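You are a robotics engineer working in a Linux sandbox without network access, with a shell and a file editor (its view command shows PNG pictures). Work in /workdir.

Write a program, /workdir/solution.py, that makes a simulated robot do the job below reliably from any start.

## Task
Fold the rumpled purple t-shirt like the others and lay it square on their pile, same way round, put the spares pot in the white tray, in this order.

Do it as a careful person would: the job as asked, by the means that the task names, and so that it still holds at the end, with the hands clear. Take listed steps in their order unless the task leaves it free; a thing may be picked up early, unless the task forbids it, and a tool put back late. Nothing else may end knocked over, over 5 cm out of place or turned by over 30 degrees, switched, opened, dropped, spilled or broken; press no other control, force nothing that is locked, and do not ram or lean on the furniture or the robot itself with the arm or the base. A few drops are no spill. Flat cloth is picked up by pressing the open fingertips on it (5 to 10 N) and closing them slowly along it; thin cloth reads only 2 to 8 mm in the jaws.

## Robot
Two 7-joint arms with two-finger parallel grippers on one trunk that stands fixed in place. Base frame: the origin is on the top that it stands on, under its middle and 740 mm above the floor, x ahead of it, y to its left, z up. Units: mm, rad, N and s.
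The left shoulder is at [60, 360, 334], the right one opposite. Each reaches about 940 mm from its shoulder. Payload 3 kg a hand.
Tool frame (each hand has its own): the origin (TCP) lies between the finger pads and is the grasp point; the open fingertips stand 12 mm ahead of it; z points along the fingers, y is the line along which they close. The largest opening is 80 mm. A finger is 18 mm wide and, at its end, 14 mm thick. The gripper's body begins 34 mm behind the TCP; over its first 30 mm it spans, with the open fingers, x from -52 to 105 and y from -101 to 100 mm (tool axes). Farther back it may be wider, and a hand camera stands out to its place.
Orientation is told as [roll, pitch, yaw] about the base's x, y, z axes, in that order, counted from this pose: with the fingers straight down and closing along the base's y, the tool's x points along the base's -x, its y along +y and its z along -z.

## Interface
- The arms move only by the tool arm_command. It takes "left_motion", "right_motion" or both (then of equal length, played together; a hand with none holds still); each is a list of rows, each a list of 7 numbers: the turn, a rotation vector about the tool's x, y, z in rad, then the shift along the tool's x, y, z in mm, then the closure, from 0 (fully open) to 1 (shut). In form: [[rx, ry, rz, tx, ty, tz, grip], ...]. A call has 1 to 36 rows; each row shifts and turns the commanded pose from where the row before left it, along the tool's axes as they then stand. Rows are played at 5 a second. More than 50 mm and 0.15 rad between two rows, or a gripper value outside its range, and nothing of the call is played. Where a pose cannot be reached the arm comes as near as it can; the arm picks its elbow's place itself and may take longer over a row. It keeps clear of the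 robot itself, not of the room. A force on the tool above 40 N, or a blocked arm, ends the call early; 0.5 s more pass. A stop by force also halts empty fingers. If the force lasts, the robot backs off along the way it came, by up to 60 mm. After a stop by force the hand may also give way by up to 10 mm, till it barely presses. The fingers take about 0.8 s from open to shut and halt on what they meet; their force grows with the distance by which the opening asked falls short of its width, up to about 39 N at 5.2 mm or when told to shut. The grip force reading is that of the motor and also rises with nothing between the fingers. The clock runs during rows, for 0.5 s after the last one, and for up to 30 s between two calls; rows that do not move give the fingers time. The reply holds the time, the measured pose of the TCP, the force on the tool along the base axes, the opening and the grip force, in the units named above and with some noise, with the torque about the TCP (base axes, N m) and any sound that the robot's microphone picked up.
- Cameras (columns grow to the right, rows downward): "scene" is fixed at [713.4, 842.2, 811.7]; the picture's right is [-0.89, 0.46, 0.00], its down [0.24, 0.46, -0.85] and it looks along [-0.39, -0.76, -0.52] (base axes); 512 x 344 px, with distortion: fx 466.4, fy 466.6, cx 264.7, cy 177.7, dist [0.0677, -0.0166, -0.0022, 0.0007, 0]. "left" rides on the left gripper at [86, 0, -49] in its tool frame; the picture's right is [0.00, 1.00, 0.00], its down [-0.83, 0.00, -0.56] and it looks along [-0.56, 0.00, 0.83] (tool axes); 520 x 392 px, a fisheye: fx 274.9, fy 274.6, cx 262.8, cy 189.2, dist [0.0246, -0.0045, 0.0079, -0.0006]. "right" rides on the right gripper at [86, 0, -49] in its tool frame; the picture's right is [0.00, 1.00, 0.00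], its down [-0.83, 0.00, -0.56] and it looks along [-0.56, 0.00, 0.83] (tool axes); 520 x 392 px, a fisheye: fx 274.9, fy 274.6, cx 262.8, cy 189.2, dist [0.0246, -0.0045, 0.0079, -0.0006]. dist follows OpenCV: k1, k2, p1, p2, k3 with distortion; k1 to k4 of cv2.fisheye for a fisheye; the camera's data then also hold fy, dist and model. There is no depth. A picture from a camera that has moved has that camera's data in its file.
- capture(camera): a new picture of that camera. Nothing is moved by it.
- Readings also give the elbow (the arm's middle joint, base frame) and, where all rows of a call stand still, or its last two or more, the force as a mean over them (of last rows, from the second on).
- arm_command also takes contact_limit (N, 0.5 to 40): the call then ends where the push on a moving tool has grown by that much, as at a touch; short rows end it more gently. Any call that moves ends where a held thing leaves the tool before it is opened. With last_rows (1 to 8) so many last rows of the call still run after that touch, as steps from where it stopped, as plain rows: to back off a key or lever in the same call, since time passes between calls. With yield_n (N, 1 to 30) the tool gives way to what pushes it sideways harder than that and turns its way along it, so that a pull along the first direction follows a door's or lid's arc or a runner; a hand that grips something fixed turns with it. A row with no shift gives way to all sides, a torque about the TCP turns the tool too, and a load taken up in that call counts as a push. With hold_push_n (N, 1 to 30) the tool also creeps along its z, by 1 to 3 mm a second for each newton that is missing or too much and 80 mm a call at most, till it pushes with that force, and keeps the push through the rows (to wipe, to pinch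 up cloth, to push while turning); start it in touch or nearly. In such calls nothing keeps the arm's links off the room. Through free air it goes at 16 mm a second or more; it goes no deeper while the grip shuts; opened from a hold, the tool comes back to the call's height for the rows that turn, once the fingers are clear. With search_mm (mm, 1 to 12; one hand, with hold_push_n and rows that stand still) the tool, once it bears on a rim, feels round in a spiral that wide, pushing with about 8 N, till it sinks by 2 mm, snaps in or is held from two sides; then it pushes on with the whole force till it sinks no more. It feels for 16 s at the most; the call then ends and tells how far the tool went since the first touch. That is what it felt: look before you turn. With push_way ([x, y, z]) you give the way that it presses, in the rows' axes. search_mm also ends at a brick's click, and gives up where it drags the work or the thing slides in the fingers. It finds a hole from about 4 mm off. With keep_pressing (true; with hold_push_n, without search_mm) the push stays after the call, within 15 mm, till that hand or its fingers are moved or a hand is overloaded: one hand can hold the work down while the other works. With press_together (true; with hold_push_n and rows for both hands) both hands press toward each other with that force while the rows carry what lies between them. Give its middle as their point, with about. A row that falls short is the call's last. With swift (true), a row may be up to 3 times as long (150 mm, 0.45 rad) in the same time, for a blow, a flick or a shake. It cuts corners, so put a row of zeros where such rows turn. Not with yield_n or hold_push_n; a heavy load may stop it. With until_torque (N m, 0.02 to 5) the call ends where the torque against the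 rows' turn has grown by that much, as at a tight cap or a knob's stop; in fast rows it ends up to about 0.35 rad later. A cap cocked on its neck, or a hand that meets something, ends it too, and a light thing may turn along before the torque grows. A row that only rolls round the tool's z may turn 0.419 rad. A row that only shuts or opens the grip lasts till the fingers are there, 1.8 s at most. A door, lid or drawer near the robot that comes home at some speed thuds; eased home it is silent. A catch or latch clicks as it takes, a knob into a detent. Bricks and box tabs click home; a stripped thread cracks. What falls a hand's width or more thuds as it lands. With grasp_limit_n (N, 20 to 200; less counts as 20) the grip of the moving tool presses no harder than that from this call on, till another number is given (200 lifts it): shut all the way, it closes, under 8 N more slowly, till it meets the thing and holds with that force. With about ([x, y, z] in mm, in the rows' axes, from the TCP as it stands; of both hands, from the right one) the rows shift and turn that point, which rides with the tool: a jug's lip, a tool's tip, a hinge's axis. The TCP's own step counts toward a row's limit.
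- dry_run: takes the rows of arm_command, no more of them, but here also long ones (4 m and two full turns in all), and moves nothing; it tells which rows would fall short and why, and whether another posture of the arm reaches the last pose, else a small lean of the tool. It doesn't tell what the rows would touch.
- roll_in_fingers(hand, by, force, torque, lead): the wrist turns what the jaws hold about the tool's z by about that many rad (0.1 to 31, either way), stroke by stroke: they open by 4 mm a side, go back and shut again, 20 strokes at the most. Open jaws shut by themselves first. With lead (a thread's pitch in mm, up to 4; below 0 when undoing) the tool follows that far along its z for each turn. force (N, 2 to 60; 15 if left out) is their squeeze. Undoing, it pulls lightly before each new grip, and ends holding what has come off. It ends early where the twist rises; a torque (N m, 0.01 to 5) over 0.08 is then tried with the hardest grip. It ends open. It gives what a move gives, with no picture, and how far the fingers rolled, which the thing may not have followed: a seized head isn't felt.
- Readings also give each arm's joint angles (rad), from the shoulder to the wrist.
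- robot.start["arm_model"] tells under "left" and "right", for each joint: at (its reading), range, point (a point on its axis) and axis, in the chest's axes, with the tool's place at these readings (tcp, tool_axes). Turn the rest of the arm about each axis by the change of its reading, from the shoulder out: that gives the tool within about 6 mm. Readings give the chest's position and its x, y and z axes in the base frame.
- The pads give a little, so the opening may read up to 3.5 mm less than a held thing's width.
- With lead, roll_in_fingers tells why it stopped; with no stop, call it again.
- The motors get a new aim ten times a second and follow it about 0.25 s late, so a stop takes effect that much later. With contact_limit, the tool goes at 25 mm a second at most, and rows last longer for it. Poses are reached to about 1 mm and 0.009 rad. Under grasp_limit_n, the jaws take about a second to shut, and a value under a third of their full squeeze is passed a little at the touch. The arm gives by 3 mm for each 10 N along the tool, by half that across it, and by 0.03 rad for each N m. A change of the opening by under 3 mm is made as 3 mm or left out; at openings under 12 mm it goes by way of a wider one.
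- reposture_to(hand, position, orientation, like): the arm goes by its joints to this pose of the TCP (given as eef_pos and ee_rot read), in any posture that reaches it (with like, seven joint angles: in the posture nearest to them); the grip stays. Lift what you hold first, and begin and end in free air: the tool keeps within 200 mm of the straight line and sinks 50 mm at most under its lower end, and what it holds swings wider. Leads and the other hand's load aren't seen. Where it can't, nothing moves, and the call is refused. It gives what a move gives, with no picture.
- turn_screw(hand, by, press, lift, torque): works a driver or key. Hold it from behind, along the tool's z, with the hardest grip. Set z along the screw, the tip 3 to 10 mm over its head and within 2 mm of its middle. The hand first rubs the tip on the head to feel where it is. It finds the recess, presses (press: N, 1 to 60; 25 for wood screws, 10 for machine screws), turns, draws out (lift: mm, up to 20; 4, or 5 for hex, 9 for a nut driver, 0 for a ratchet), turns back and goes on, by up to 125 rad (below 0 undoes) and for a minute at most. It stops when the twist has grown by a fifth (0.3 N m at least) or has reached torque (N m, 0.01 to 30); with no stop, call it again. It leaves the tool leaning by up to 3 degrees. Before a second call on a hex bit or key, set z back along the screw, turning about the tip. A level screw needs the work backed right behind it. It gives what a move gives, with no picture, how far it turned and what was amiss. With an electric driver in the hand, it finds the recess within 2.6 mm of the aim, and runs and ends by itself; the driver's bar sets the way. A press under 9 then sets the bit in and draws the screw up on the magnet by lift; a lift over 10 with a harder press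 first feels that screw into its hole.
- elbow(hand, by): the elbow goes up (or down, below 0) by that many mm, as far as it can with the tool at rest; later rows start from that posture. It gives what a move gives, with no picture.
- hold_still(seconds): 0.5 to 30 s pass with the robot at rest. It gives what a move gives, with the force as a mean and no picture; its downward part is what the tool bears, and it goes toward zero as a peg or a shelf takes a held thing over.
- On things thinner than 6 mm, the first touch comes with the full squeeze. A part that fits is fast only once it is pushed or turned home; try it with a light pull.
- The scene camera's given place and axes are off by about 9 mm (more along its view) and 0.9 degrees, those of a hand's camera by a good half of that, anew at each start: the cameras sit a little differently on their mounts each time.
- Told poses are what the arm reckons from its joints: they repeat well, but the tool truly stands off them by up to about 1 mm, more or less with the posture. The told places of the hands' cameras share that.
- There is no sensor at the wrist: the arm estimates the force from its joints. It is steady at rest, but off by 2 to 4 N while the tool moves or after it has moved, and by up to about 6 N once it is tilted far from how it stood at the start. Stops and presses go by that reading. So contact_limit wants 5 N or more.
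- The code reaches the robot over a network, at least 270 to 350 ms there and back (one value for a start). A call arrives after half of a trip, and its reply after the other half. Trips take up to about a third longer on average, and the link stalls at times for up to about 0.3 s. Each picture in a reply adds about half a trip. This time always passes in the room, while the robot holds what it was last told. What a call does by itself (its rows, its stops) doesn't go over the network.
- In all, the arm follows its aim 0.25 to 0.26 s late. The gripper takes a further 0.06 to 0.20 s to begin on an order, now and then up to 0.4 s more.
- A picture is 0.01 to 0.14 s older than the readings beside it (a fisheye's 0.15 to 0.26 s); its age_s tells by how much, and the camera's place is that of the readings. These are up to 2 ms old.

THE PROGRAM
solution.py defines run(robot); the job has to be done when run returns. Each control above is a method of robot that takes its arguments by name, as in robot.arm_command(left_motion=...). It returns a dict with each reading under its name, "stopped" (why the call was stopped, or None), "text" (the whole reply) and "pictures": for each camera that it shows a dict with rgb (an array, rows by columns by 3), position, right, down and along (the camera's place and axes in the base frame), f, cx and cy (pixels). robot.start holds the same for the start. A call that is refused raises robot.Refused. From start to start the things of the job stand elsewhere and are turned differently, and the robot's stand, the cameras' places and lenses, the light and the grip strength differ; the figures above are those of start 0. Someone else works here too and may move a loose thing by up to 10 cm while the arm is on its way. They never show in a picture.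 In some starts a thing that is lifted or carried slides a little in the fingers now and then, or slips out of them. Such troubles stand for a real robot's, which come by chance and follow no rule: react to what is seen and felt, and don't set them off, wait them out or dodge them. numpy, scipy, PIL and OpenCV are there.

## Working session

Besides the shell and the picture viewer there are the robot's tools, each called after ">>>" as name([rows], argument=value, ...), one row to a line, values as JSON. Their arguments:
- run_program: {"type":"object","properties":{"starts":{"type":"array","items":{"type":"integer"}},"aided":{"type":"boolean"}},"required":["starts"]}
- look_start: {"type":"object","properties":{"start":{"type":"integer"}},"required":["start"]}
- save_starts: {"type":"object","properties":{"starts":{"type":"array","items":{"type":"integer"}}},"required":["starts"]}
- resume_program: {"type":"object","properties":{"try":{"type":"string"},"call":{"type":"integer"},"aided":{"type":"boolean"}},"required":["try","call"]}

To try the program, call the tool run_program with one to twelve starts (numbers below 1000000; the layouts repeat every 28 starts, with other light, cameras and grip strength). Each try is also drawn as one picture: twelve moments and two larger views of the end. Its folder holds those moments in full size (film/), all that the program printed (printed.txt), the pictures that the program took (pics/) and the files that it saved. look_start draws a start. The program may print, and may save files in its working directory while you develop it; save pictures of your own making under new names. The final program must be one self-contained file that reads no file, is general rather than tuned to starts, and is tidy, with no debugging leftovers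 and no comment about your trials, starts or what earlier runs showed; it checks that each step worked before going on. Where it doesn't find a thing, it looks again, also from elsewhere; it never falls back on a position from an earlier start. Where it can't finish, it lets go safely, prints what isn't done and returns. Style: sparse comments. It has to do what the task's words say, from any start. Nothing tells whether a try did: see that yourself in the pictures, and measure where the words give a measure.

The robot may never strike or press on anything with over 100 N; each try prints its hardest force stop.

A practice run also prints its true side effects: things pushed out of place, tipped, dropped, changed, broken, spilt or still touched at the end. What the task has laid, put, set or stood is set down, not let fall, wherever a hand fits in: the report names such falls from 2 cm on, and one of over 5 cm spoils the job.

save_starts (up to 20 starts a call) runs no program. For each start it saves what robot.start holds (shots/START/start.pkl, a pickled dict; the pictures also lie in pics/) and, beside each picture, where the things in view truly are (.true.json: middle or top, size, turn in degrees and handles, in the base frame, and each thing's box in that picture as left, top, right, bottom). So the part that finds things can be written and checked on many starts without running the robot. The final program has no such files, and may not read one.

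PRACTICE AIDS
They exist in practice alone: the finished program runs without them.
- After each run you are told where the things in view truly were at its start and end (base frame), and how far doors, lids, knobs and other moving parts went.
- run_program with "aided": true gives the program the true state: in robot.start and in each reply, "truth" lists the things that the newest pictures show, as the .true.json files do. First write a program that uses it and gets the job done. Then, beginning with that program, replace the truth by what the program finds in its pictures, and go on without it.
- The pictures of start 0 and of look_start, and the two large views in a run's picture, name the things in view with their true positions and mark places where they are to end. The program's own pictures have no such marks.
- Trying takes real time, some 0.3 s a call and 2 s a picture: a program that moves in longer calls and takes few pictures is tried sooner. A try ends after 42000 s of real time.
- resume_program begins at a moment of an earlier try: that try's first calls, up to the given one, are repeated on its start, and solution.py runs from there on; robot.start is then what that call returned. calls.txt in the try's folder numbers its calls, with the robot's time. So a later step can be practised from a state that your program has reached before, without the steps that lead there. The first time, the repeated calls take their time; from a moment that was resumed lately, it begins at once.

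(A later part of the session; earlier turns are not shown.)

```bash
cd /workdir; sed -n 560,1100p solution.py
```

```text
        """Presses the open fingertips on the cloth and closes them; an empty hand tries again farther in."""
        ajar = {hand: self.aim[hand][2] for hand in spots}
        empty = list(spots)
        for deeper in (0, 7, 14):
            def level(height, rows):
                return {"rows": rows, **{hand: ([*(spots[hand] + deeper * inward), height],) for hand in empty}}
            try:
                self.go(level(42, 1), level(21, 2), level(z, 3),
                        {"rows": 6 if slide else 3,
                         **{hand: ([*(spots[hand] + (deeper + slide) * inward), z], None, SHUT) for hand in empty}})
            except Blocked:
                pass
            empty = [hand for hand in spots if not 2 < self.width(hand) < 16]
            if not empty:
                return
            self.go({hand: (self.place(hand) + 10 * UP, None, ajar[hand]) for hand in empty}, level(50, 2))
        self.go({hand: (None, None, ajar[hand]) for hand in spots},
                {hand: ([*spot, 130],) for hand, spot in spots.items()})
        raise Missed("the fingers caught no cloth")

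    def release(self, away):
        """Opens the fingers and slips them off the cloth, each hand along its level direction."""
        def step(along, up, closure):
            return {hand: (self.place(hand) + [*(along * way), up], None, closure) for hand, way in away.items()}
        self.go(step(0, 2, 0.85), step(10, 9, 0.78), step(20, 22, 0.65), step(24, 38, 0.5))


# ---------------------------------------------------------------- the job

class Job:
    def __init__(self, robot):
        self.arms = Arms(robot)
        self.pile = self.heart = self.edge = self.side = self.end = self.axis = self.collar = None

    def at(self, x, y, z):
        """A place given from the table's front edge and from the pile's end of the free stretch."""
        return np.array([self.edge + x, self.end + y, z], float)

    def search(self, hand, find, spots, what):
        for spot in spots:
            self.arms.settle(hand, *overhead(spot))
            found = find(self.arms.look(hand))
            if found is not None:
                return found
        raise Setback(f"{what} was not found")

    def shirt_outline(self, y, z, short=0):
        spots = [self.at(-111, y, 430), self.at(-90, y - 60, 470), self.at(-140, y + 40, 470)]
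        return self.search("left", lambda pic: find_shirt(pic, self.side - short, z), spots, "the shirt")

    def survey(self):
        """Calibrates the hands' cameras and measures the pile, the table's edge and the free stretch."""
        arms = self.arms
        arms.go({hand: ([max(arms.place(hand)[0], 400), arms.place(hand)[1], 350], None, AJAR) for hand in HANDS},
                {"left": overhead([370, 200, 470], 6), "right": overhead([370, -300, 480], 6)})
        pics = {hand: [arms.look(hand)] for hand in HANDS}
        heart = find_heart(pics["left"][0])
        if heart is None:
            heart = self.search("left", find_heart, [[350, y, 450] for y in (450, 250, 50)], "the pile")
        y = heart[1]
        for left, right in ((([480, y - 150, 300], tool(-165, 5)), ([480, y - 765, 300], tool(165, 5))),
                            (([440, y - 20, 300], tool(-80, 25, 10)), ([440, y - 785, 300], tool(80, 25, -5))),
                            (overhead([heart[0] + 50, y, 400]), overhead([360, y - 740, 420]))):
            with suppress(Blocked):
                arms.go({"left": left, "right": right})
            for hand in HANDS:
                pics[hand].append(arms.look(hand))
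        for hand in HANDS:
            arms.mount[hand] = calibrate(pics[hand])
            pics[hand] = [remounted(pic, arms.mount[hand]) for pic in pics[hand]]
        edges = [edge for edge in map(find_edge, pics["left"] + pics["right"]) if edge is not None]
        if not edges:
            edges = [self.search("left", find_edge, [[380, y - k, 400] for k in (100, 300)], "the table's edge")]
        self.edge = np.median(np.concatenate(edges)[:, 0])
        self.measure_pile(heart)
        self.side = self.pile.origin[1] - 97
        tray, pot = find_tray(pics["right"][-1]), find_pot(pics["right"][-1])
        things = [tray.at(u, v)[1] for u in (-62, 62) for v in (-47, 47)] if tray else []
        things += [pot[1] + 19] if pot is not None and pot[0] > 150 else []
        self.end = self.side - np.clip(self.side - 460 - max(things, default=self.side), 5, 15)

    def measure_pile(self, near):
        def find(pic):
            heart, pile = find_heart(pic), find_pile(pic)
            if heart is not None and self.pile and norm(heart - self.heart) < 6:
                return self.pile, self.heart
            return pile and (pile[0], heart)
        spots = [[near[0] + x, near[1] + y, z] for x, y, z in ((50, 0, 400), (80, -40, 470), (20, 40, 470))]
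        self.pile, self.heart = self.search("left", find, spots, "the pile")

    def hang(self):
        """Lifts the shirt by a sleeve, so that the opposite corner of the hem hangs lowest."""
        arms = self.arms
        arms.settle("right", self.at(89, -705, 280), tool(90, 20, 30), 0.0)
        spots = [self.at(-101, -260, 430), self.at(-81, -420, 380), self.at(-141, -160, 430)]
        corner, inward = self.search("left", lambda pic: find_cuff(find_shirt(pic, self.side)), spots, "a sleeve")[0]
        Q = pointing(-UP, np.array([*inward, 0]) * (1 if inward[1] > 0 else -1))
        arms.go({"left": ([*(corner + 14 * inward), 170], Q)})
        outline = find_shirt(arms.look("left"), self.side)
        cuff = find_cuff(outline)
        if cuff and norm(cuff[0][0] - corner) < 30:
            corner, inward = cuff[0]
        elif outline is None or norm(farthest(outline, -inward) - corner) > 15:
            raise Missed("the sleeve is not where it was")
        spot = corner + 14 * inward
        arms.go({"left": ([*spot, 90],)})
        arms.pinch({"left": spot}, inward)
        top = np.array([self.edge - 81, max(self.end - 340, -100), 660])
        arms.go({"left": ([*spot, 150],)}, {"left": (top, tool(-90, 0, -30))})

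    def take_hem(self):
        arms, top, lines = self.arms, self.arms.place("left"), []
        for azimuth, lean, away, z in ((55, 60, 180, 190), (0, 70, 130, 204), (27, 65, 170, 196)):
            place = [*(top[:2] + away * heading(azimuth - 90)), z]
            arms.go({"right": (place, turn(UP, azimuth) @ tool(90, 0, lean), 0.0)})
            lines.append(lowest_ray(arms.look("right")))
            corner, doubt = min(map(crossing, combinations(lines, 2)), key=lambda c: c[1], default=(top, np.inf))
            if doubt < 4:
                break
        if doubt > 8 or norm((corner - top)[:2]) > 110:
            raise Missed("the shirt's lowest corner was not found")
        if not 440 < top[2] - corner[2] < 560:
            raise Setback("the shirt does not hang by its diagonal")
        grip = corner + 16 * UP
        arms.go({"right": (grip - [0, 70, 0], tool(90, 0, 90))}, {"right": (grip,), "rows": 3},
                {"right": (None, None, SHUT)})
        if not arms.holds("right"):
            arms.go({"right": (None, None, 0.0)}, {"right": (grip + [40, -150, 30], tool(90, 0, 70))})
            raise Missed("the hem was missed")

    def lay_diagonal(self):
        """Lays the shirt down between the hands, which leaves the other sleeve on the far side."""
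        arms = self.arms
        half = norm(arms.place("left") - arms.place("right")) / 2 - 4
        start = (arms.place("left") + arms.place("right")) / 2
        slant = half * np.array([0, *heading(15)])
        ways = []
        for t in np.linspace(0, 1, 5)[1:]:
            middle = start + t * (self.at(-41, -445, 330) + slant - start)
            line = half * np.array([0, *heading(90 - 75 * t)])
            ways.append({"left": (middle + line, tool(-90, 30 * t, -30 * (1 - t))),
                         "right": (middle - line, tool(90, 30 * t, 90 * (1 - t)))})
        arms.go(*ways)
        arms.go({hand: (arms.place(hand) - 60 * UP,) for hand in HANDS},
                {hand: within_reach(hand, arms.place(hand) - [150, 0, 190], yaw, 30)
                 for hand, yaw in zip(HANDS, (-90, 90))},
                {"left": within_reach("left", self.at(-241, -220, 130), -90, 30),
                 "right": within_reach("right", self.at(-251, -445, 80), 90, 25)}, step=40)
        arms.go({"left": (None, None, AJAR)}, {"left": (arms.place("left") + [60, 0, 100],)})

    def take_sleeve(self):
        arms = self.arms
        for spot in (self.at(-101, -255, 420), self.at(-60, -230, 330)):
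            arms.go({"left": overhead(spot)})
            cuff = find_cuff(find_shirt(arms.look("left"), self.side))
            if cuff:
                break
        else:
            raise Setback("the second sleeve does not show")
        corner, inward = cuff[1]
        arms.go({"left": ([*(corner + 17 * inward), 100], tool(-90))})
        arms.pinch({"left": corner + 17 * inward}, inward)

    def spread(self):
        """Hangs the shirt by one side, draws it over the edge on to the table and folds that side in."""
        arms = self.arms

        def both(xl, zl, xr, zr, pitch_l=30, pitch_r=20, yl=-83):
            return {"left": within_reach("left", self.at(xl, yl, zl), -90, pitch_l),
                    "right": within_reach("right", self.at(xr, -405, zr), 90, pitch_r)}
        arms.go({"left": ([*arms.place("left")[:2], 120],)},
                both(-21, 560, -21, 453), both(80, 530, 90, 423), both(89, 227, 104, 120))
        arms.go(both(-221, 227, -168, 120), both(-225, 135, -207, 34, 30, 20), step=35)
        arms.go(both(-174, 125, -201, 33, 25, 25, -90), both(-108, 82, -190, 31, 25, 25, -101),
                both(-62, 27, -179, 23, 15, 25, -108), step=25)
        arms.release({hand: heading(-10) for hand in HANDS})
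        arms.go({"left": (arms.place("left") + 80 * UP,), "right": (self.at(-110, -440, 130),)})
        arms.settle("right", self.at(-1, -620, 220), tool(90, 10))

    def measure_shirt(self):
        """The spread shirt's frame, the far corner of its hem, and where the far fold is to run at hem and chest."""
        outline = self.shirt_outline(-223, 4)
        hem = farthest(outline, heading(-50))
        along = 85.0
        for _ in range(3):
            neck = Frame(farthest(outline, heading(along - 12)), heading(along)).at(-4, -52)
            along = bearing(neck - hem) - bearing((SHIRT_LENGTH, SHIRT_HALF_WIDTH))
        shirt = Frame(neck, heading(along))
        u, v = shirt.of(outline)
        if abs(norm(neck - hem) - np.hypot(SHIRT_LENGTH, SHIRT_HALF_WIDTH)) > 35 or abs(v.min() + 92) > 35:
            raise Setback("the shirt did not spread out flat")
        hem_fold, fold = (min(v[np.abs(u + k) < 25].min() + STRIP_WIDTH, 88) for k in (370, 80))
        return shirt, hem, hem_fold - TAPER, max(fold, 77)

    def draw_out(self, shirt):
        """Pulls the collar end along and strokes the hem the other way, which opens a pleat across the back."""
        arms, parked, by = self.arms, self.arms.aim["right"], np.clip(self.end - shirt.origin[1], 0, 25)
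        spot, back = shirt.at(-35, 35), Frame(shirt.at(-345, -25), shirt.U)
        arms.go({"left": ([*spot, 110], leaning(-shirt.V, -20), 0.62),
                 "right": (back.at(0, 0, 80), leaning(shirt.V, 25), 0.62)})
        with suppress(Setback):
            arms.pinch({"left": spot}, -shirt.U, 15)
            arms.go({"right": (back.at(0, 0, 26),)}, {"right": (back.at(0, 0, 15),), "rows": 3})
            arms.go({"left": (arms.place("left") + [*(by * shirt.U), 8],), "right": (back.at(-22, 0, 15),), "rows": 6})
        arms.go({"right": (arms.place("right") + 70 * UP,), "rows": 3})
        p = arms.place("left")
        arms.go({"left": (p + [*(7 * shirt.U), -4], None, 0.62), "rows": 3},
                {"left": (p + 70 * UP,)}, {"right": parked})

    def take_tip(self, tip):
        """Grips the cuff that hangs over the table's edge near a guessed corner, and returns where."""
        arms, way = self.arms, unit([-0.7, -0.7, 0])
        steep, side, level = map(pointing, ([-0.5, -0.7, -0.4], [-0.35, -0.9, -0.25], [-0.5, -0.85, -0.1]))
        for bite in (12, 18, 24):
            lines = []
            for offset, Q in (([121, 60, 125], steep), ([90, 10, 5], side), ([52, 28, 12], level)):
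                arms.go({"left": (tip + offset, Q)})
                lines.append(tip_ray(arms.look("left"), tip))
            seen, doubt = crossing(lines)
            if doubt > 6 or abs(seen[0] - tip[0]) > 25:
                eye, sight = lines[1]
                seen = eye + sight * (tip[0] - eye[0]) / sight[0]
            grip = seen + [0, -14, bite]
            arms.go({"left": (grip - 70 * way, level)}, {"left": (grip + 3 * way, pointing(way)), "rows": 4},
                    {"left": (None, None, SHUT)})
            if arms.holds("left"):
                return grip
            arms.go({"left": (None, None, 0.0)}, {"left": (grip - 70 * way, level)}, {"left": (tip + [125, 30, 5],)})
        raise Setback("the hanging sleeve was missed")

    def fold_far_side(self):
        """Takes the sleeve that hangs over the table's edge and the hem's corner, and folds them in."""
        arms = self.arms
        shirt, hem, hem_fold, fold = self.measure_shirt()
        if norm(shirt.origin - hem) < PLEATED:
            self.draw_out(shirt)
            shirt, hem, hem_fold, fold = self.measure_shirt()
        flat = shirt.at(*SLEEVE_TIP)
        tip = np.array([self.edge + 9, flat[1], self.edge + 3 - flat[0]])
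        corner = hem + 11 * shirt.U - 5 * shirt.V
        corner[0] = min(corner[0], self.edge - 2)
        arms.go({"left": ([tip[0] + 121, tip[1] + 85, 200], tool(40, 20), 0.0),
                 "right": ([*corner, 90], tool(90), 0.62)})
        grip = self.take_tip(tip)
        try:
            arms.pinch({"right": corner}, unit(shirt.U - shirt.V))
        except Missed:
            raise Setback("the hem's corner was missed") from None
        corner = arms.place("right")[:2]
        goal = shirt.at(-399, 2 * hem_fold + 35 - shirt.of(corner)[1])

        def arc(angle, aside, higher=0):
            down, out = (-grip[2] - 12) * heading(angle)
            return np.array([self.edge + 3 + out, grip[1] + aside, higher - down])
        u, v = shirt.of(np.array([self.edge + 4 - grip[2], grip[1]]))
        v, last = 2 * fold + 25 - v, [-0.31, -0.85, -0.42]

        def hem_at(share, z, pitch=0):
            return within_reach("right", np.array([*(corner + share * (goal - corner)), z]), 90, pitch, 60)
        arms.go({"left": (arc(10, 0),), "right": hem_at(0, 21)},
                {"left": (arc(40, 0), pointing([-0.6, -0.8, 0], spin=25))},
                {"left": (arc(85, 0), pointing([-0.5, -0.85, -0.1], spin=65))},
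                {"left": (arc(130, 3), pointing([-0.3, -0.9, -0.3], spin=110)), "right": hem_at(0.05, 27)},
                {"left": (arc(170, 14, 10), pointing(last, spin=155)), "right": hem_at(0.23, 38)},
< truncated lines 265-267 >
...t.at(u, v, 82), pointing(last, spin=215)), "right": hem_at(1, 26, -15)},
                step=35)
        arms.go({"left": (None, None, 0.5)}, {"left": (arms.place("left") - 50 * unit(last),)})
        arms.release({"right": -shirt.V})
        arms.go({"left": (self.at(-31, -88, 220), pointing(last, spin=170), AJAR),
                 "right": (self.at(-41, -500, 140), tool(70, 10))})
        arms.settle("right", self.at(-21, -660, 220), tool(20, 10))

    def fold_in_half(self):
        """Takes the hem with both hands and lays it on the shoulders."""
        arms = self.arms
        outline = self.shirt_outline(-223, 8)
        strip = Frame((0, 0), heading(90))
        for _ in range(3):
            u, v = strip.of(outline)
            bands = [(u > u.min() + 30) & (u < u.min() + 90), (u > u.max() - 120) & (u < u.max() - 60)]
            low, high = (strip.at(u[band].mean(), (v[band].min() + v[band].max()) / 2) for band in bands)
            strip = Frame(low, high - low)
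        u, v = strip.of(outline)
        hem, top = u[np.abs(v) < 10].min(), u.max()
        if abs(top - hem - SHIRT_LENGTH) > 45 or not 130 < np.ptp(v) < 235:
            raise Setback("the shirt's sides are not folded in")
        self.axis, self.collar = strip.U, strip.at(top, 0)
        far, near = sorted(HANDS, key=lambda hand: norm(SHOULDER[hand][:2] - strip.at(top / 2, 0)))
        sides = v[(u > hem + 12) & (u < hem + 40)]
        across = {near: sides.min() + np.interp(np.ptp(sides), (146, 154), (12, 20)), far: sides.max() - 15}
        across[near] += np.clip(SHOULDER[far][0] + 210 - strip.at(hem, across[near])[0], 0, 18)
        across[far] += np.clip(across[near] + 130 - across[far], 0, 7)
        start = {hand: max(u[np.abs(v - across[hand]) < 6].min() + 15, hem + 7) for hand in HANDS}

        def both(share, z, closure=None, outward=0):
            goal = 2 * (top - FOLDED_LENGTH) - 8
            posture = {near: leaning(-strip.V, np.interp(share, (0.05, 0.7), (-12, 2))), far: leaning(strip.V, 30)}
            return {hand: (strip.at(u + share * (goal - 2 * u), across[hand] + outward, z), posture[hand], closure)
                    for hand, u in start.items()}
        above = both(0.25, 100)
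        arms.settle(near, *above[near], swing=0.5)
        arms.settle(far, above[far][0] + [140, -70, 60], above[far][1])
        arms.go(both(0.15, 60, 0.45), both(0, 45), step=27)
        try:
            arms.pinch({hand: strip.at(start[hand], across[hand]) for hand in HANDS}, strip.U, 15.5)
            arms.go(both(0.05, 50), both(0.25, 100), both(0.52, 128), both(0.83, 95), both(1, 48), step=27)
            arms.go({hand: (None, None, 0.45) for hand in HANDS}, both(1, 90, outward=15))
        finally:
            if not any(arms.holds(hand) for hand in HANDS):
                arms.go({far: (arms.place(far) + [130, 0, 50],), near: (self.at(-140, -220, 110),)},
                        {hand: (self.at(60 if hand == far else -110, y, 140),) for hand, y in zip(HANDS, (-110, -410))})

    def measure_packet(self):
        """The folded shirt's frame, from the middle of its fold, and its outline in that frame."""
        outline = self.shirt_outline(-160, 12, 15)
        packet = Frame(outline.mean(0), self.axis)
        u, v = packet.of(outline)
        sides = v[u < u.min() + 50]
        middle = (sides.min() + sides.max()) / 2
        packet = Frame(packet.at(u[np.abs(v - middle) < 60].min(), middle), self.axis)
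        u, v = packet.of(outline)
        return packet, u, v

    def lay_on_pile(self):
        """Lifts the packet by its fold, lets it hang straight and lays it down the other way up, collar first."""
        arms, parked = self.arms, self.at(50, -400, 170)
        arms.settle("right", parked, leaning(Frame((0, 0), self.axis).V, 35), 0.3)
        self.measure_pile(self.heart)
        packet, u, v = self.measure_packet()
        length, spread = packet.of(self.collar)[0] + SLIP, max(np.ptp(v[u < 50]) / 2 - np.mean(INSET), 58)
        if abs(length - FOLDED_LENGTH) > 35 or not 170 < np.ptp(u) < 260 or not 140 < np.ptp(v) < 235:
            raise Setback("the shirt did not fold in half")
        aside = (INSET[0] - INSET[1]) / 2
        bite = {hand: u[np.abs(v - aside - k * spread) < 10].min() + 6 for hand, k in zip(HANDS, (-1, 1))}
        middle, lead = (bite["left"] + bite["right"]) / 2, bite["left"] - bite["right"]
        pile, level = self.pile, PILE_TOP + length
        reach = norm(packet.origin - SHOULDER["left"][:2])
        left_lean, right_lean = np.interp(reach, (330, 540), (-10, 9)), np.interp(reach, (420, 540), (36, 31))

        def pair(centre, along, pitch=0, lead=0, slope=0, lean=40, closure=None):
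            """Both hands on the fold, the left leading along cloth that slopes from the vertical."""
            f = Frame((0, 0), along)
            P = turn(np.cross(UP, [*f.U, 0]), pitch)
            up, ahead = lead / 2 * heading(slope)
            centre, apart = centre + f.at(0, aside, 0), f.at(ahead, -spread, up)
            return {"left": (centre + apart, P @ leaning(-f.V, left_lean), closure),
                    "right": (centre - apart, P @ leaning(f.V, lean), closure)}
        over = pair(packet.at(middle, 0, 70), packet.U, -8, lead, 90, right_lean, AJAR)
        arms.settle("left", over["left"][0] + [40, 0, 70], over["left"][1])
        arms.settle("left", *over["left"])
        try:
            arms.go(over)
            arms.pinch({hand: over[hand][0][:2] for hand in HANDS}, packet.U, 16.5, 22)
        except (Blocked, Missed) as setback:
            if any(arms.holds(hand) for hand in HANDS):
                raise
            arms.go({"right": (parked,)}, {"left": (over["left"][0] + [40, 0, 70],)})
            raise Missed(setback) from None
        rise, hanging = 0.0, Frame(pile.at(122, 255), heading(5))
        arms.go(pair(packet.at(middle + 30, 0, 50), packet.U, 0, lead, 90),
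                pair(packet.at(55, 0, 150) + [40, 0, 0], heading(75)),
                pair(pile.at(135, 265, level + 6), heading(55), 10, rise))
        arms.go(pair(hanging.at(0, 0, level + 35), hanging.U, 10, rise), {"rows": 4})
        corner = find_corner(arms.look("left"), hanging, level + 35 - 190)
        short = 0 if corner is None else spread + np.mean(INSET) + 5 - corner
        rise += np.clip(0.5 * (short - np.clip(short, -3, 3)), -10, 10)

        def laying(share, height, pitch, slope, lean, closure=None):
            centre = pile.at((share - 0.5) * length, 0, PILE_TOP + height * length)
            return pair(centre, pile.U, pitch, rise, slope, lean, closure)
        arms.go(pair(pile.at(52, 85, level + 35), pile.U, 35, rise), laying(0.38, 1.11, 50, 0, 38),
                laying(0.11, 1.02, 60, 0, 38))
        arms.go(laying(0.11, 0.87, 60, 0, 38), laying(0.25, 0.74, 55, 10, 38), laying(0.53, 0.49, 48, 30, 38),
                laying(0.76, 0.28, 42, 50, 40), laying(0.885, 0.13, 38, 80, 40))
        arms.go({hand: (None, None, 0.55) for hand in HANDS}, laying(1.06, 0.3, 35, 80, 45),
                {"right": (pile.at(152, 285, 220),), "left": (pile.at(162, -35, 220), tool(-70, 35))})

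    def check_pile(self):
        self.arms.settle("right", *overhead(self.at(-111, -640, 420)))

        def find(pic):
            pile = find_pile(pic, PILE_TOP + 18)
            return pile and (*pile, find_print(pic, PILE_TOP + 18).mean(0))
        spots = [self.pile.at(u, v, z) for u, v, z in ((65, 0, 410), (100, 40, 470))]
        pile, length, width, heart = self.search("left", find, spots, "the finished pile")
        size = np.array([length - FOLDED_LENGTH, width - FOLDED_WIDTH])
        if norm(pile.origin - self.pile.origin) > 20 or pile.U @ self.pile.U < 0.98 or np.abs(size).max() > 25:
            raise Setback("it does not lie square on the pile")
        if abs(pile.of(heart)[1]) > 25:
            raise Setback("its collar is not in the middle")

    def fold_shirt(self):
        """A missed grasp is repeated; after any other setback on the table, the folding starts afresh once."""
        def perform(*steps):
            for step in steps:
                for _ in range(2):
                    with suppress(Missed):
                        step()
                        break
                else:
                    step()
        folding = (self.hang, self.take_hem, self.lay_diagonal, self.take_sleeve, self.spread, self.fold_far_side,
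                   self.fold_in_half)
        try:
            perform(*folding)
        except Setback as setback:
            print(f"Starting the shirt afresh, because {setback}.")
            self.let_go()
            perform(*folding)
        perform(self.lay_on_pile, self.check_pile)

    def look_for(self, find, what):
        spots = [(-111, -640, 420), (-171, -520, 480), (-171, -780, 480), (-91, -760, 380)]
        return self.search("right", find, [self.at(*spot) for spot in spots], what)

    def take_pot(self, pot, tray):
        """Grips the pot, looking again on the way as it may be moved. Returns the height of the grip."""
        arms = self.arms

        def grip_at(place, Q):
            fingers = tray.of(place + np.linspace(-45, 45, 7)[:, None] * Q[:2, 1])
            clear = (np.abs(fingers).T - TRAY_HALF).max(1).min() > 18
            return np.array([*place, POT_GRIP if clear else GRIP_OVER_RIM])
        for _ in range(4):
            grip = np.array([*pot, POT_GRIP])
            nearer = grip + 5 * unit((SHOULDER["right"] - grip) * [1, 1, 0])
            choices = approaches(grip, (38, 44))[:16] + approaches(grip, (50,))[:8]
            reachable = (Q for Q in choices if arms.reaches("right", [grip - 110 * Q[:, 2], grip, nearer], Q))
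            Q = next(reachable, choices[16])
            arms.settle("right", grip - 110 * Q[:, 2] + 15 * UP, Q, 0.0)
            seen = find_pot(arms.look("right"))
            if seen is None:
                raise Missed("the pot is not where it was")
            moved, pot = norm(seen - pot), seen
            if moved < 15:
                break
        arms.go({"right": (grip_at(pot, Q) - 55 * Q[:, 2],)})
        seen = find_pot(arms.look("right"))
        if seen is None or norm(seen - pot) > 12:
            raise Missed("the pot is not where it was")
        if arms.go({"right": (grip_at(seen, Q),), "rows": 4}, contact_limit=10):
            raise Missed("something is in the way of the pot")
        arms.go({"right": (None, None, SHUT)}, {"rows": 2}, grasp_limit_n=20)
        if not 28 < arms.width("right") < 42:
            raise Missed("the pot was missed")
        return arms.place("right")[2]

    def carry_pot(self, tray):
        """Takes the pot low over the table, round the right arm's base, to above the tray."""
        start, Q0, _ = self.arms.aim["right"]
        goal = tray.at(0, 0, start[2] + 36)
        base, Q1 = SHOULDER["right"], approaches(goal, (38,))[0]
        (r0, a0), (r1, a1) = ((norm((p - base)[:2]), bearing(p - base)) for p in (start, goal))
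        twist, ways = Rot.from_matrix(Q0.T @ Q1).as_rotvec(), []
        for t in np.linspace(0, 1, 9):
            radius = max(r0 + t * (r1 - r0), min(235, r0 + 400 * t, r1 + 400 * (1 - t)))
            place = base[:2] + radius * heading(a0 + t * (a1 - a0))
            z = np.interp(norm(place - tray.origin), (180, 230), (goal[2], start[2] + 14))
            ways.append({"right": ([*place, z], Q0 @ Rot.from_rotvec(t * twist).as_matrix())})
        self.arms.go(*ways, step=25)
        return ways

    def set_pot_down(self, z, leeway=np.inf):
        """Lowers the pot till it stands and lets go, unless it meets something more than the leeway above z."""
        arms = self.arms
        p = arms.place("right")
        if arms.go({"right": ([*p[:2], z - 2],), "rows": 6}, contact_limit=6) and arms.place("right")[2] > z + leeway:
            arms.go({"right": (p,)})
            return False
        self.leave_pot()
        return True

    def leave_pot(self):
        """Opens the fingers and takes them up and forward, which keeps the elbow off the wall."""
        arms = self.arms
        arms.go({"right": (None, None, np.clip(1 - (arms.width("right") + 11) / 80, 0, AJAR))}, {"rows": 2})
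        p, Q, _ = arms.aim["right"]
        with suppress(Blocked):
            arms.go({"right": (p - 15 * Q[:, 2] + 25 * UP,), "rows": 3}, {"right": (p - 35 * Q[:, 2] + 45 * UP,)},
                    {"right": (p - 90 * Q[:, 2] + [80, 0, 70],)})

    def stow_pot(self):
        arms, tray, wary = self.arms, None, True
        for tries_left in range(5, -1, -1):
            tray = self.look_for(lambda pic: find_tray(pic) or tray and find_tray(pic, tray), "the tray")
            pot = self.look_for(find_pot, "the pot")
            arms.settle("right", *overhead(tray.at(0, 0, 330)))
            tray = find_tray(arms.look("right")) or tray
            if (np.abs(tray.of(pot)) < TRAY_HALF - 26).all():
                return
            if not tries_left:
                raise Setback("the pot could not be carried over")
            height = POT_GRIP
            try:
                height = self.take_pot(pot, tray)
                ways = self.carry_pot(tray)
                if wary and not find_tray(arms.look("right"), tray) or not self.set_pot_down(height + 4, 10):
                    wary = False
                    arms.go(*ways[::-1], step=25)
                    self.set_pot_down(height)
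            except Setback as setback:
                if isinstance(setback, Blocked) and arms.holds("right"):
                    self.set_pot_down(height)
                else:
                    self.leave_pot()

    def let_go(self):
        """Lowers what is held, opens the fingers and takes the hands up and apart."""
        arms = self.arms
        high = {hand: arms.place(hand) for hand in HANDS if arms.holds(hand) and arms.place(hand)[2] > 120}
        with suppress(Setback):
            arms.go({hand: ([min(x, self.edge - 120), y, 120],) for hand, (x, y, _) in high.items()}, contact_limit=12)
        for hand in sorted(HANDS, key=lambda hand: -arms.place(hand)[0]):
            p, Q, _ = arms.aim[hand]
            clear = np.array([self.edge + 135, p[1] + 30, p[2]]) if p[2] < 0 else p - 25 * Q[:, 2]
            with suppress(Setback):
                arms.go({hand: (p + 10 * UP, None, AJAR)}, {hand: (clear + 10 * UP,)},
                        {hand: ([*clear[:2], max(clear[2] + 10, 90)],)})
            with suppress(Setback):
                arms.settle(hand, *overhead(self.at(-90, 40 if hand == "left" else -640, 450)))


def run(robot):
    job = Job(robot)
    try:
        job.survey()
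    except Setback as setback:
        print(f"Not done: neither the shirt nor the pot, because {setback}.")
        return
    for task, name in ((job.fold_shirt, "folding the shirt on to the pile"), (job.stow_pot, "stowing the pot")):
        try:
            task()
        except Setback as setback:
            print(f"Not done: {name}, because {setback}.")
            job.let_go()
```

>>> run_program(starts=[215,216,217,218,219,220,221,222,223,224,226,227])

```text
start 215: the program ran to its end; ended at 278 s after 118 calls; force stops 0; side effects: none; picture: runs/097_start215/film.png
truly, at the start (base frame, mm): purple t-shirt middle [302.0, -194.0, 22.0], its own corners (two of the hem, then the upper outer ends) [[357.0, -183.0, 3.0], [296.0, -198.0, 2.0], [285.0, -126.0, 1.0], [316.0, -316.0, 2.0]], the middle of its top edge [249.0, -217.0, 2.0], 22% lying open; spares pot middle [112.0, -581.0, 17.0], turned -134.0 degrees; order tray top [286.0, -548.0, 4.0], turned 104.0 degrees; white tray middle [286.0, -548.0, 11.0], turned 104.0 degrees
truly, at the end (base frame, mm): purple t-shirt middle [277.0, 188.0, 56.0], its own corners (two of the hem, then the upper outer ends) [[192.0, 146.0, 46.0], [199.0, 212.0, 49.0], [228.0, 134.0, 74.0], [246.0, 259.0, 56.0]], the middle of its top edge [164.0, 186.0, 43.0], 25% lying open; spares pot middle [283.0, -558.0, 21.0], turned -115.0 degrees; order tray top [286.0, -548.0, 4.0], turned 104.0 degrees; white tray middle [286.0, -548.0, 11.0], turned 104.0 degrees; folded purple t-shirt middle [275.0, 185.0, 31.0], turned 91.0 degrees; folded purple t-shirt middle [265.0, 181.0, 10.0], turned 89.0 degrees

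start 216: the program ran to its end; ended at 275 s after 114 calls; force stops 0; side effects: none; picture: runs/097_start216/film.png
truly, at the start (base frame, mm): purple t-shirt middle [286.0, 78.0, 22.0], its own corners (two of the hem, then the upper outer ends) [[340.0, 92.0, 3.0], [281.0, 73.0, 2.0], [265.0, 145.0, 1.0], [309.0, -43.0, 2.0]], the middle of its top edge [235.0, 52.0, 2.0], 22% lying open; spares pot middle [288.0, -369.0, 17.0], turned 28.0 degrees; order tray top [178.0, -149.0, 4.0], turned 20.0 degrees
truly, at the end (base frame, mm): purple t-shirt middle [280.0, 487.0, 56.0], its own corners (two of the hem, then the upper outer ends) [[189.0, 460.0, 50.0], [213.0, 543.0, 53.0], [237.0, 431.0, 67.0], [234.0, 555.0, 58.0]], the middle of its top edge [164.0, 479.0, 43.0], 26% lying open; spares pot middle [177.0, -153.0, 21.0], turned 39.0 degrees; order tray top [178.0, -149.0, 4.0], turned 20.0 degrees; white tray middle [178.0, -149.0, 11.0], turned 20.0 degrees; folded purple t-shirt middle [275.0, 485.0, 31.0], turned 91.0 degrees; folded purple t-shirt middle [265.0, 481.0, 10.0], turned 89.0 degrees

start 217: the program ran to its end; ended at 272 s after 114 calls; force stops 0; side effects: none; picture: runs/097_start217/film.png
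truly, at the start (base frame, mm): purple t-shirt middle [277.0, 157.0, 22.0], its own corners (two of the hem, then the upper outer ends) [[322.0, 189.0, 3.0], [274.0, 150.0, 2.0], [233.0, 211.0, 1.0], [343.0, 53.0, 2.0]], the middle of its top edge [239.0, 113.0, 2.0], 22% lying open; spares pot middle [104.0, -213.0, 17.0], turned 63.0 degrees; order tray top [321.0, -135.0, 4.0], turned 125.0 degrees; white tray middle [321.0, -135.0, 11.0], turned 125.0 degrees
truly, at the end (base frame, mm): purple t-shirt middle [279.0, 485.0, 56.0], its own corners (two of the hem, then the upper outer ends) [[188.0, 430.0, 47.0], [207.0, 509.0, 50.0], [227.0, 435.0, 71.0], [221.0, 536.0, 62.0]], the middle of its top edge [165.0, 487.0, 43.0], 27% lying open; spares pot middle [326.0, -136.0, 21.0], turned 11.0 degrees; order tray top [321.0, -135.0, 4.0], turned 125.0 degrees; white tray middle [321.0, -135.0, 11.0], turned 125.0 degrees; folded purple t-shirt middle [275.0, 485.0, 31.0], turned 91.0 degrees; folded purple t-shirt middle [265.0, 481.0, 10.0], turned 89.0 degrees

start 218: the program ran to its end; ended at 195 s after 92 calls; force stops 0; side effects: none; picture: runs/097_start218/film.png
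truly, at the start (base frame, mm): purple t-shirt middle [266.0, -175.0, 22.0], its own corners (two of the hem, then the upper outer ends) [[321.0, -166.0, 3.0], [261.0, -179.0, 2.0], [251.0, -106.0, 1.0], [277.0, -297.0, 2.0]], the middle of its top edge [212.0, -196.0, 2.0], 22% lying open; spares pot middle [54.0, -631.0, 17.0], turned 17.0 degrees; order tray top [228.0, -585.0, 4.0], turned 71.0 degrees; white tray middle [228.0, -585.0, 11.0], turned 71.0 degrees
truly, at the end (base frame, mm): purple t-shirt middle [382.0, -145.0, -7.0], its own corners (two of the hem, then the upper outer ends) [[478.0, -382.0, -2.0], [295.0, -360.0, 10.0], [430.0, -33.0, 12.0], [478.0, -70.0, -153.0]], the middle of its top edge [394.0, 49.0, 2.0], 60% lying open; spares pot middle [225.0, -586.0, 21.0], turned 26.0 degrees; order tray top [228.0, -585.0, 4.0], turned 71.0 degrees; white tray middle [228.0, -585.0, 11.0], turned 71.0 degrees; folded purple t-shirt middle [275.0, 185.0, 31.0], turned 91.0 degrees; folded purple t-shirt middle [265.0, 181.0, 10.0], turned 89.0 degrees
Starting the shirt afresh, because a move ended early (out of reach).
Not done: folding the shirt on to the pile, because a pose is out of reach (it found no way there; nothing moved).

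start 219: the program ran to its end; ended at 259 s after 114 calls; force stops 0; side effects: none; picture: runs/097_start219/film.png
truly, at the start (base frame, mm): purple t-shirt middle [216.0, 87.0, 22.0], its own corners (two of the hem, then the upper outer ends) [[269.0, 103.0, 3.0], [211.0, 82.0, 2.0], [192.0, 153.0, 1.0], [244.0, -33.0, 2.0]], the middle of its top edge [165.0, 59.0, 2.0], 22% lying open; spares pot middle [146.0, -230.0, 17.0], turned 54.0 degrees; order tray top [189.0, -124.0, 4.0], turned 172.0 degrees; white tray middle [189.0, -124.0, 11.0], turned 172.0 degrees
truly, at the end (base frame, mm): purple t-shirt middle [275.0, 486.0, 55.0], its own corners (two of the hem, then the upper outer ends) [[192.0, 449.0, 49.0], [195.0, 527.0, 50.0], [228.0, 440.0, 64.0], [223.0, 547.0, 56.0]], the middle of its top edge [157.0, 480.0, 39.0], 26% lying open; spares pot middle [196.0, -126.0, 21.0], turned 25.0 degrees; order tray top [189.0, -124.0, 4.0], turned 172.0 degrees; white tray middle [189.0, -124.0, 11.0], turned 172.0 degrees; folded purple t-shirt middle [275.0, 485.0, 31.0], turned 91.0 degrees; folded purple t-shirt middle [265.0, 481.0, 10.0], turned 89.0 degrees

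start 220: the program ran to its end; ended at 257 s after 114 calls; force stops 0; side effects: none; picture: runs/097_start220/film.png
truly, at the start (base frame, mm): purple t-shirt middle [278.0, -185.0, 22.0], its own corners (two of the hem, then the upper outer ends) [[334.0, -183.0, 3.0], [272.0, -189.0, 2.0], [272.0, -115.0, 1.0], [274.0, -308.0, 2.0]], the middle of its top edge [222.0, -199.0, 2.0], 22% lying open; spares pot middle [211.0, -659.0, 17.0], turned 98.0 degrees; order tray top [289.0, -513.0, 4.0], turned 70.0 degrees; white tray middle [289.0, -513.0, 11.0], turned 70.0 degrees
truly, at the end (base frame, mm): purple t-shirt middle [277.0, 183.0, 57.0], its own corners (two of the hem, then the upper outer ends) [[189.0, 138.0, 43.0], [202.0, 221.0, 46.0], [237.0, 130.0, 75.0], [227.0, 244.0, 55.0]], the middle of its top edge [163.0, 178.0, 42.0], 26% lying open; spares pot middle [287.0, -513.0, 21.0], turned 99.0 degrees; order tray top [289.0, -513.0, 4.0], turned 70.0 degrees; white tray middle [289.0, -513.0, 11.0], turned 70.0 degrees; folded purple t-shirt middle [277.0, 185.0, 31.0], turned 92.0 degrees; folded purple t-shirt middle [266.0, 180.0, 10.0], turned 89.0 degrees

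start 221: the program ran to its end; ended at 395 s after 264 calls; force stops 0; side effects: none; picture: runs/097_start221/film.png
truly, at the start (base frame, mm): purple t-shirt middle [225.0, 71.0, 22.0], its own corners (two of the hem, then the upper outer ends) [[275.0, 96.0, 3.0], [221.0, 65.0, 2.0], [190.0, 132.0, 1.0], [272.0, -42.0, 2.0]], the middle of its top edge [180.0, 35.0, 2.0], 22% lying open; spares pot middle [48.0, -115.0, 17.0], turned -36.0 degrees; order tray top [289.0, -287.0, 4.0], turned 112.0 degrees; white tray middle [289.0, -287.0, 11.0], turned 112.0 degrees
truly, at the end (base frame, mm): purple t-shirt middle [282.0, 485.0, 55.0], its own corners (two of the hem, then the upper outer ends) [[187.0, 446.0, 48.0], [200.0, 525.0, 59.0], [240.0, 423.0, 66.0], [248.0, 551.0, 59.0]], the middle of its top edge [168.0, 475.0, 43.0], 26% lying open; spares pot middle [-17.0, -101.0, 17.0], turned -36.0 degrees; order tray top [289.0, -287.0, 4.0], turned 112.0 degrees; folded purple t-shirt middle [275.0, 485.0, 31.0], turned 91.0 degrees; white tray middle [289.0, -287.0, 11.0], turned 112.0 degrees; folded purple t-shirt middle [265.0, 481.0, 10.0], turned 89.0 degrees
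Not done: stowing the pot, because the pot could not be carried over.

start 222: the program ran to its end; ended at 272 s after 114 calls; force stops 0; side effects: none; picture: runs/097_start222/film.png
truly, at the start (base frame, mm): purple t-shirt middle [224.0, 30.0, 22.0], its own corners (two of the hem, then the upper outer ends) [[273.0, 56.0, 3.0], [220.0, 24.0, 2.0], [188.0, 91.0, 1.0], [273.0, -83.0, 2.0]], the middle of its top edge [179.0, -7.0, 2.0], 22% lying open; spares pot middle [143.0, -218.0, 17.0], turned -126.0 degrees; order tray top [268.0, -215.0, 4.0], turned -52.0 degrees; white tray middle [268.0, -215.0, 11.0], turned -52.0 degrees
truly, at the end (base frame, mm): purple t-shirt middle [279.0, 486.0, 58.0], its own corners (two of the hem, then the upper outer ends) [[202.0, 434.0, 43.0], [215.0, 523.0, 50.0], [258.0, 429.0, 81.0], [242.0, 543.0, 68.0]], the middle of its top edge [169.0, 493.0, 43.0], 25% lying open; spares pot middle [267.0, -216.0, 21.0], turned -166.0 degrees; order tray top [267.0, -215.0, 4.0], turned -52.0 degrees; white tray middle [267.0, -215.0, 11.0], turned -52.0 degrees; folded purple t-shirt middle [275.0, 485.0, 31.0], turned 91.0 degrees; folded purple t-shirt middle [265.0, 481.0, 10.0], turned 89.0 degrees

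start 223: the program ran to its end; ended at 273 s after 114 calls; force stops 0; side effects: none; picture: runs/097_start223/film.png
truly, at the start (base frame, mm): purple t-shirt middle [306.0, 72.0, 22.0], its own corners (two of the hem, then the upper outer ends) [[361.0, 72.0, 3.0], [300.0, 68.0, 2.0], [302.0, 142.0, 1.0], [297.0, -51.0, 2.0]], the middle of its top edge [249.0, 59.0, 2.0], 22% lying open; spares pot middle [245.0, -368.0, 17.0], turned -82.0 degrees; order tray top [205.0, -147.0, 4.0], turned 155.0 degrees
truly, at the end (base frame, mm): purple t-shirt middle [281.0, 486.0, 54.0], its own corners (two of the hem, then the upper outer ends) [[198.0, 452.0, 47.0], [187.0, 513.0, 44.0], [231.0, 428.0, 69.0], [237.0, 555.0, 53.0]], the middle of its top edge [163.0, 483.0, 43.0], 26% lying open; spares pot middle [203.0, -148.0, 21.0], turned -81.0 degrees; order tray top [205.0, -147.0, 4.0], turned 155.0 degrees; white tray middle [205.0, -147.0, 11.0], turned 155.0 degrees; folded purple t-shirt middle [275.0, 485.0, 31.0], turned 91.0 degrees; folded purple t-shirt middle [265.0, 481.0, 10.0], turned 89.0 degrees

start 224: the program ran to its end; ended at 266 s after 114 calls; force stops 0; side effects: none; picture: runs/097_start224/film.png
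truly, at the start (base frame, mm): purple t-shirt middle [244.0, 104.0, 22.0], its own corners (two of the hem, then the upper outer ends) [[299.0, 110.0, 3.0], [238.0, 100.0, 2.0], [232.0, 173.0, 1.0], [248.0, -19.0, 2.0]], the middle of its top edge [189.0, 86.0, 2.0], 22% lying open; spares pot middle [40.0, -150.0, 17.0], turned 95.0 degrees; order tray top [315.0, -341.0, 4.0], turned -136.0 degrees; white tray middle [315.0, -341.0, 11.0], turned -136.0 degrees
truly, at the end (base frame, mm): purple t-shirt middle [278.0, 487.0, 55.0], its own corners (two of the hem, then the upper outer ends) [[197.0, 434.0, 44.0], [190.0, 526.0, 50.0], [235.0, 438.0, 71.0], [233.0, 550.0, 61.0]], the middle of its top edge [162.0, 482.0, 42.0], 27% lying open; spares pot middle [307.0, -343.0, 21.0], turned 85.0 degrees; order tray top [315.0, -341.0, 4.0], turned -136.0 degrees; white tray middle [315.0, -341.0, 11.0], turned -136.0 degrees; folded purple t-shirt middle [275.0, 485.0, 31.0], turned 91.0 degrees

start 226: the program ran to its end; ended at 270 s after 114 calls; force stops 0; side effects: none; picture: runs/097_start226/film.png
truly, at the start (base frame, mm): purple t-shirt middle [313.0, 123.0, 22.0], its own corners (two of the hem, then the upper outer ends) [[358.0, 156.0, 3.0], [310.0, 116.0, 2.0], [268.0, 176.0, 1.0], [380.0, 19.0, 1.0]], the middle of its top edge [276.0, 79.0, 2.0], 22% lying open; spares pot middle [52.0, -177.0, 17.0], turned -151.0 degrees; order tray top [277.0, -146.0, 4.0], turned -162.0 degrees; white tray middle [277.0, -146.0, 11.0], turned -162.0 degrees
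truly, at the end (base frame, mm): purple t-shirt middle [280.0, 481.0, 58.0], its own corners (two of the hem, then the upper outer ends) [[192.0, 436.0, 46.0], [215.0, 517.0, 47.0], [224.0, 421.0, 74.0], [253.0, 527.0, 64.0]], the middle of its top edge [168.0, 484.0, 43.0], 25% lying open; spares pot middle [277.0, -148.0, 21.0], turned 139.0 degrees; order tray top [277.0, -146.0, 4.0], turned -162.0 degrees; white tray middle [277.0, -146.0, 11.0], turned -162.0 degrees; folded purple t-shirt middle [277.0, 485.0, 31.0], turned 91.0 degrees; folded purple t-shirt middle [266.0, 481.0, 10.0], turned 89.0 degrees

start 227: the program ran to its end; ended at 288 s after 114 calls; force stops 0; side effects: none; picture: runs/097_start227/film.png
truly, at the start (base frame, mm): purple t-shirt middle [279.0, 13.0, 22.0], its own corners (two of the hem, then the upper outer ends) [[334.0, 13.0, 3.0], [273.0, 9.0, 2.0], [275.0, 83.0, 1.0], [270.0, -110.0, 2.0]], the middle of its top edge [222.0, 0.0, 2.0], 22% lying open; spares pot middle [64.0, -194.0, 17.0], turned -101.0 degrees; order tray top [256.0, -355.0, 4.0], turned 148.0 degrees; white tray middle [256.0, -355.0, 11.0], turned 148.0 degrees
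truly, at the end (base frame, mm): purple t-shirt middle [280.0, 485.0, 55.0], its own corners (two of the hem, then the upper outer ends) [[191.0, 454.0, 48.0], [191.0, 528.0, 45.0], [231.0, 423.0, 64.0], [236.0, 550.0, 56.0]], the middle of its top edge [163.0, 479.0, 43.0], 26% lying open; spares pot middle [254.0, -358.0, 21.0], turned 179.0 degrees; order tray top [256.0, -355.0, 4.0], turned 148.0 degrees; white tray middle [256.0, -355.0, 11.0], turned 148.0 degrees; folded purple t-shirt middle [275.0, 485.0, 31.0], turned 91.0 degrees; folded purple t-shirt middle [265.0, 481.0, 10.0], turned 89.0 degrees
```

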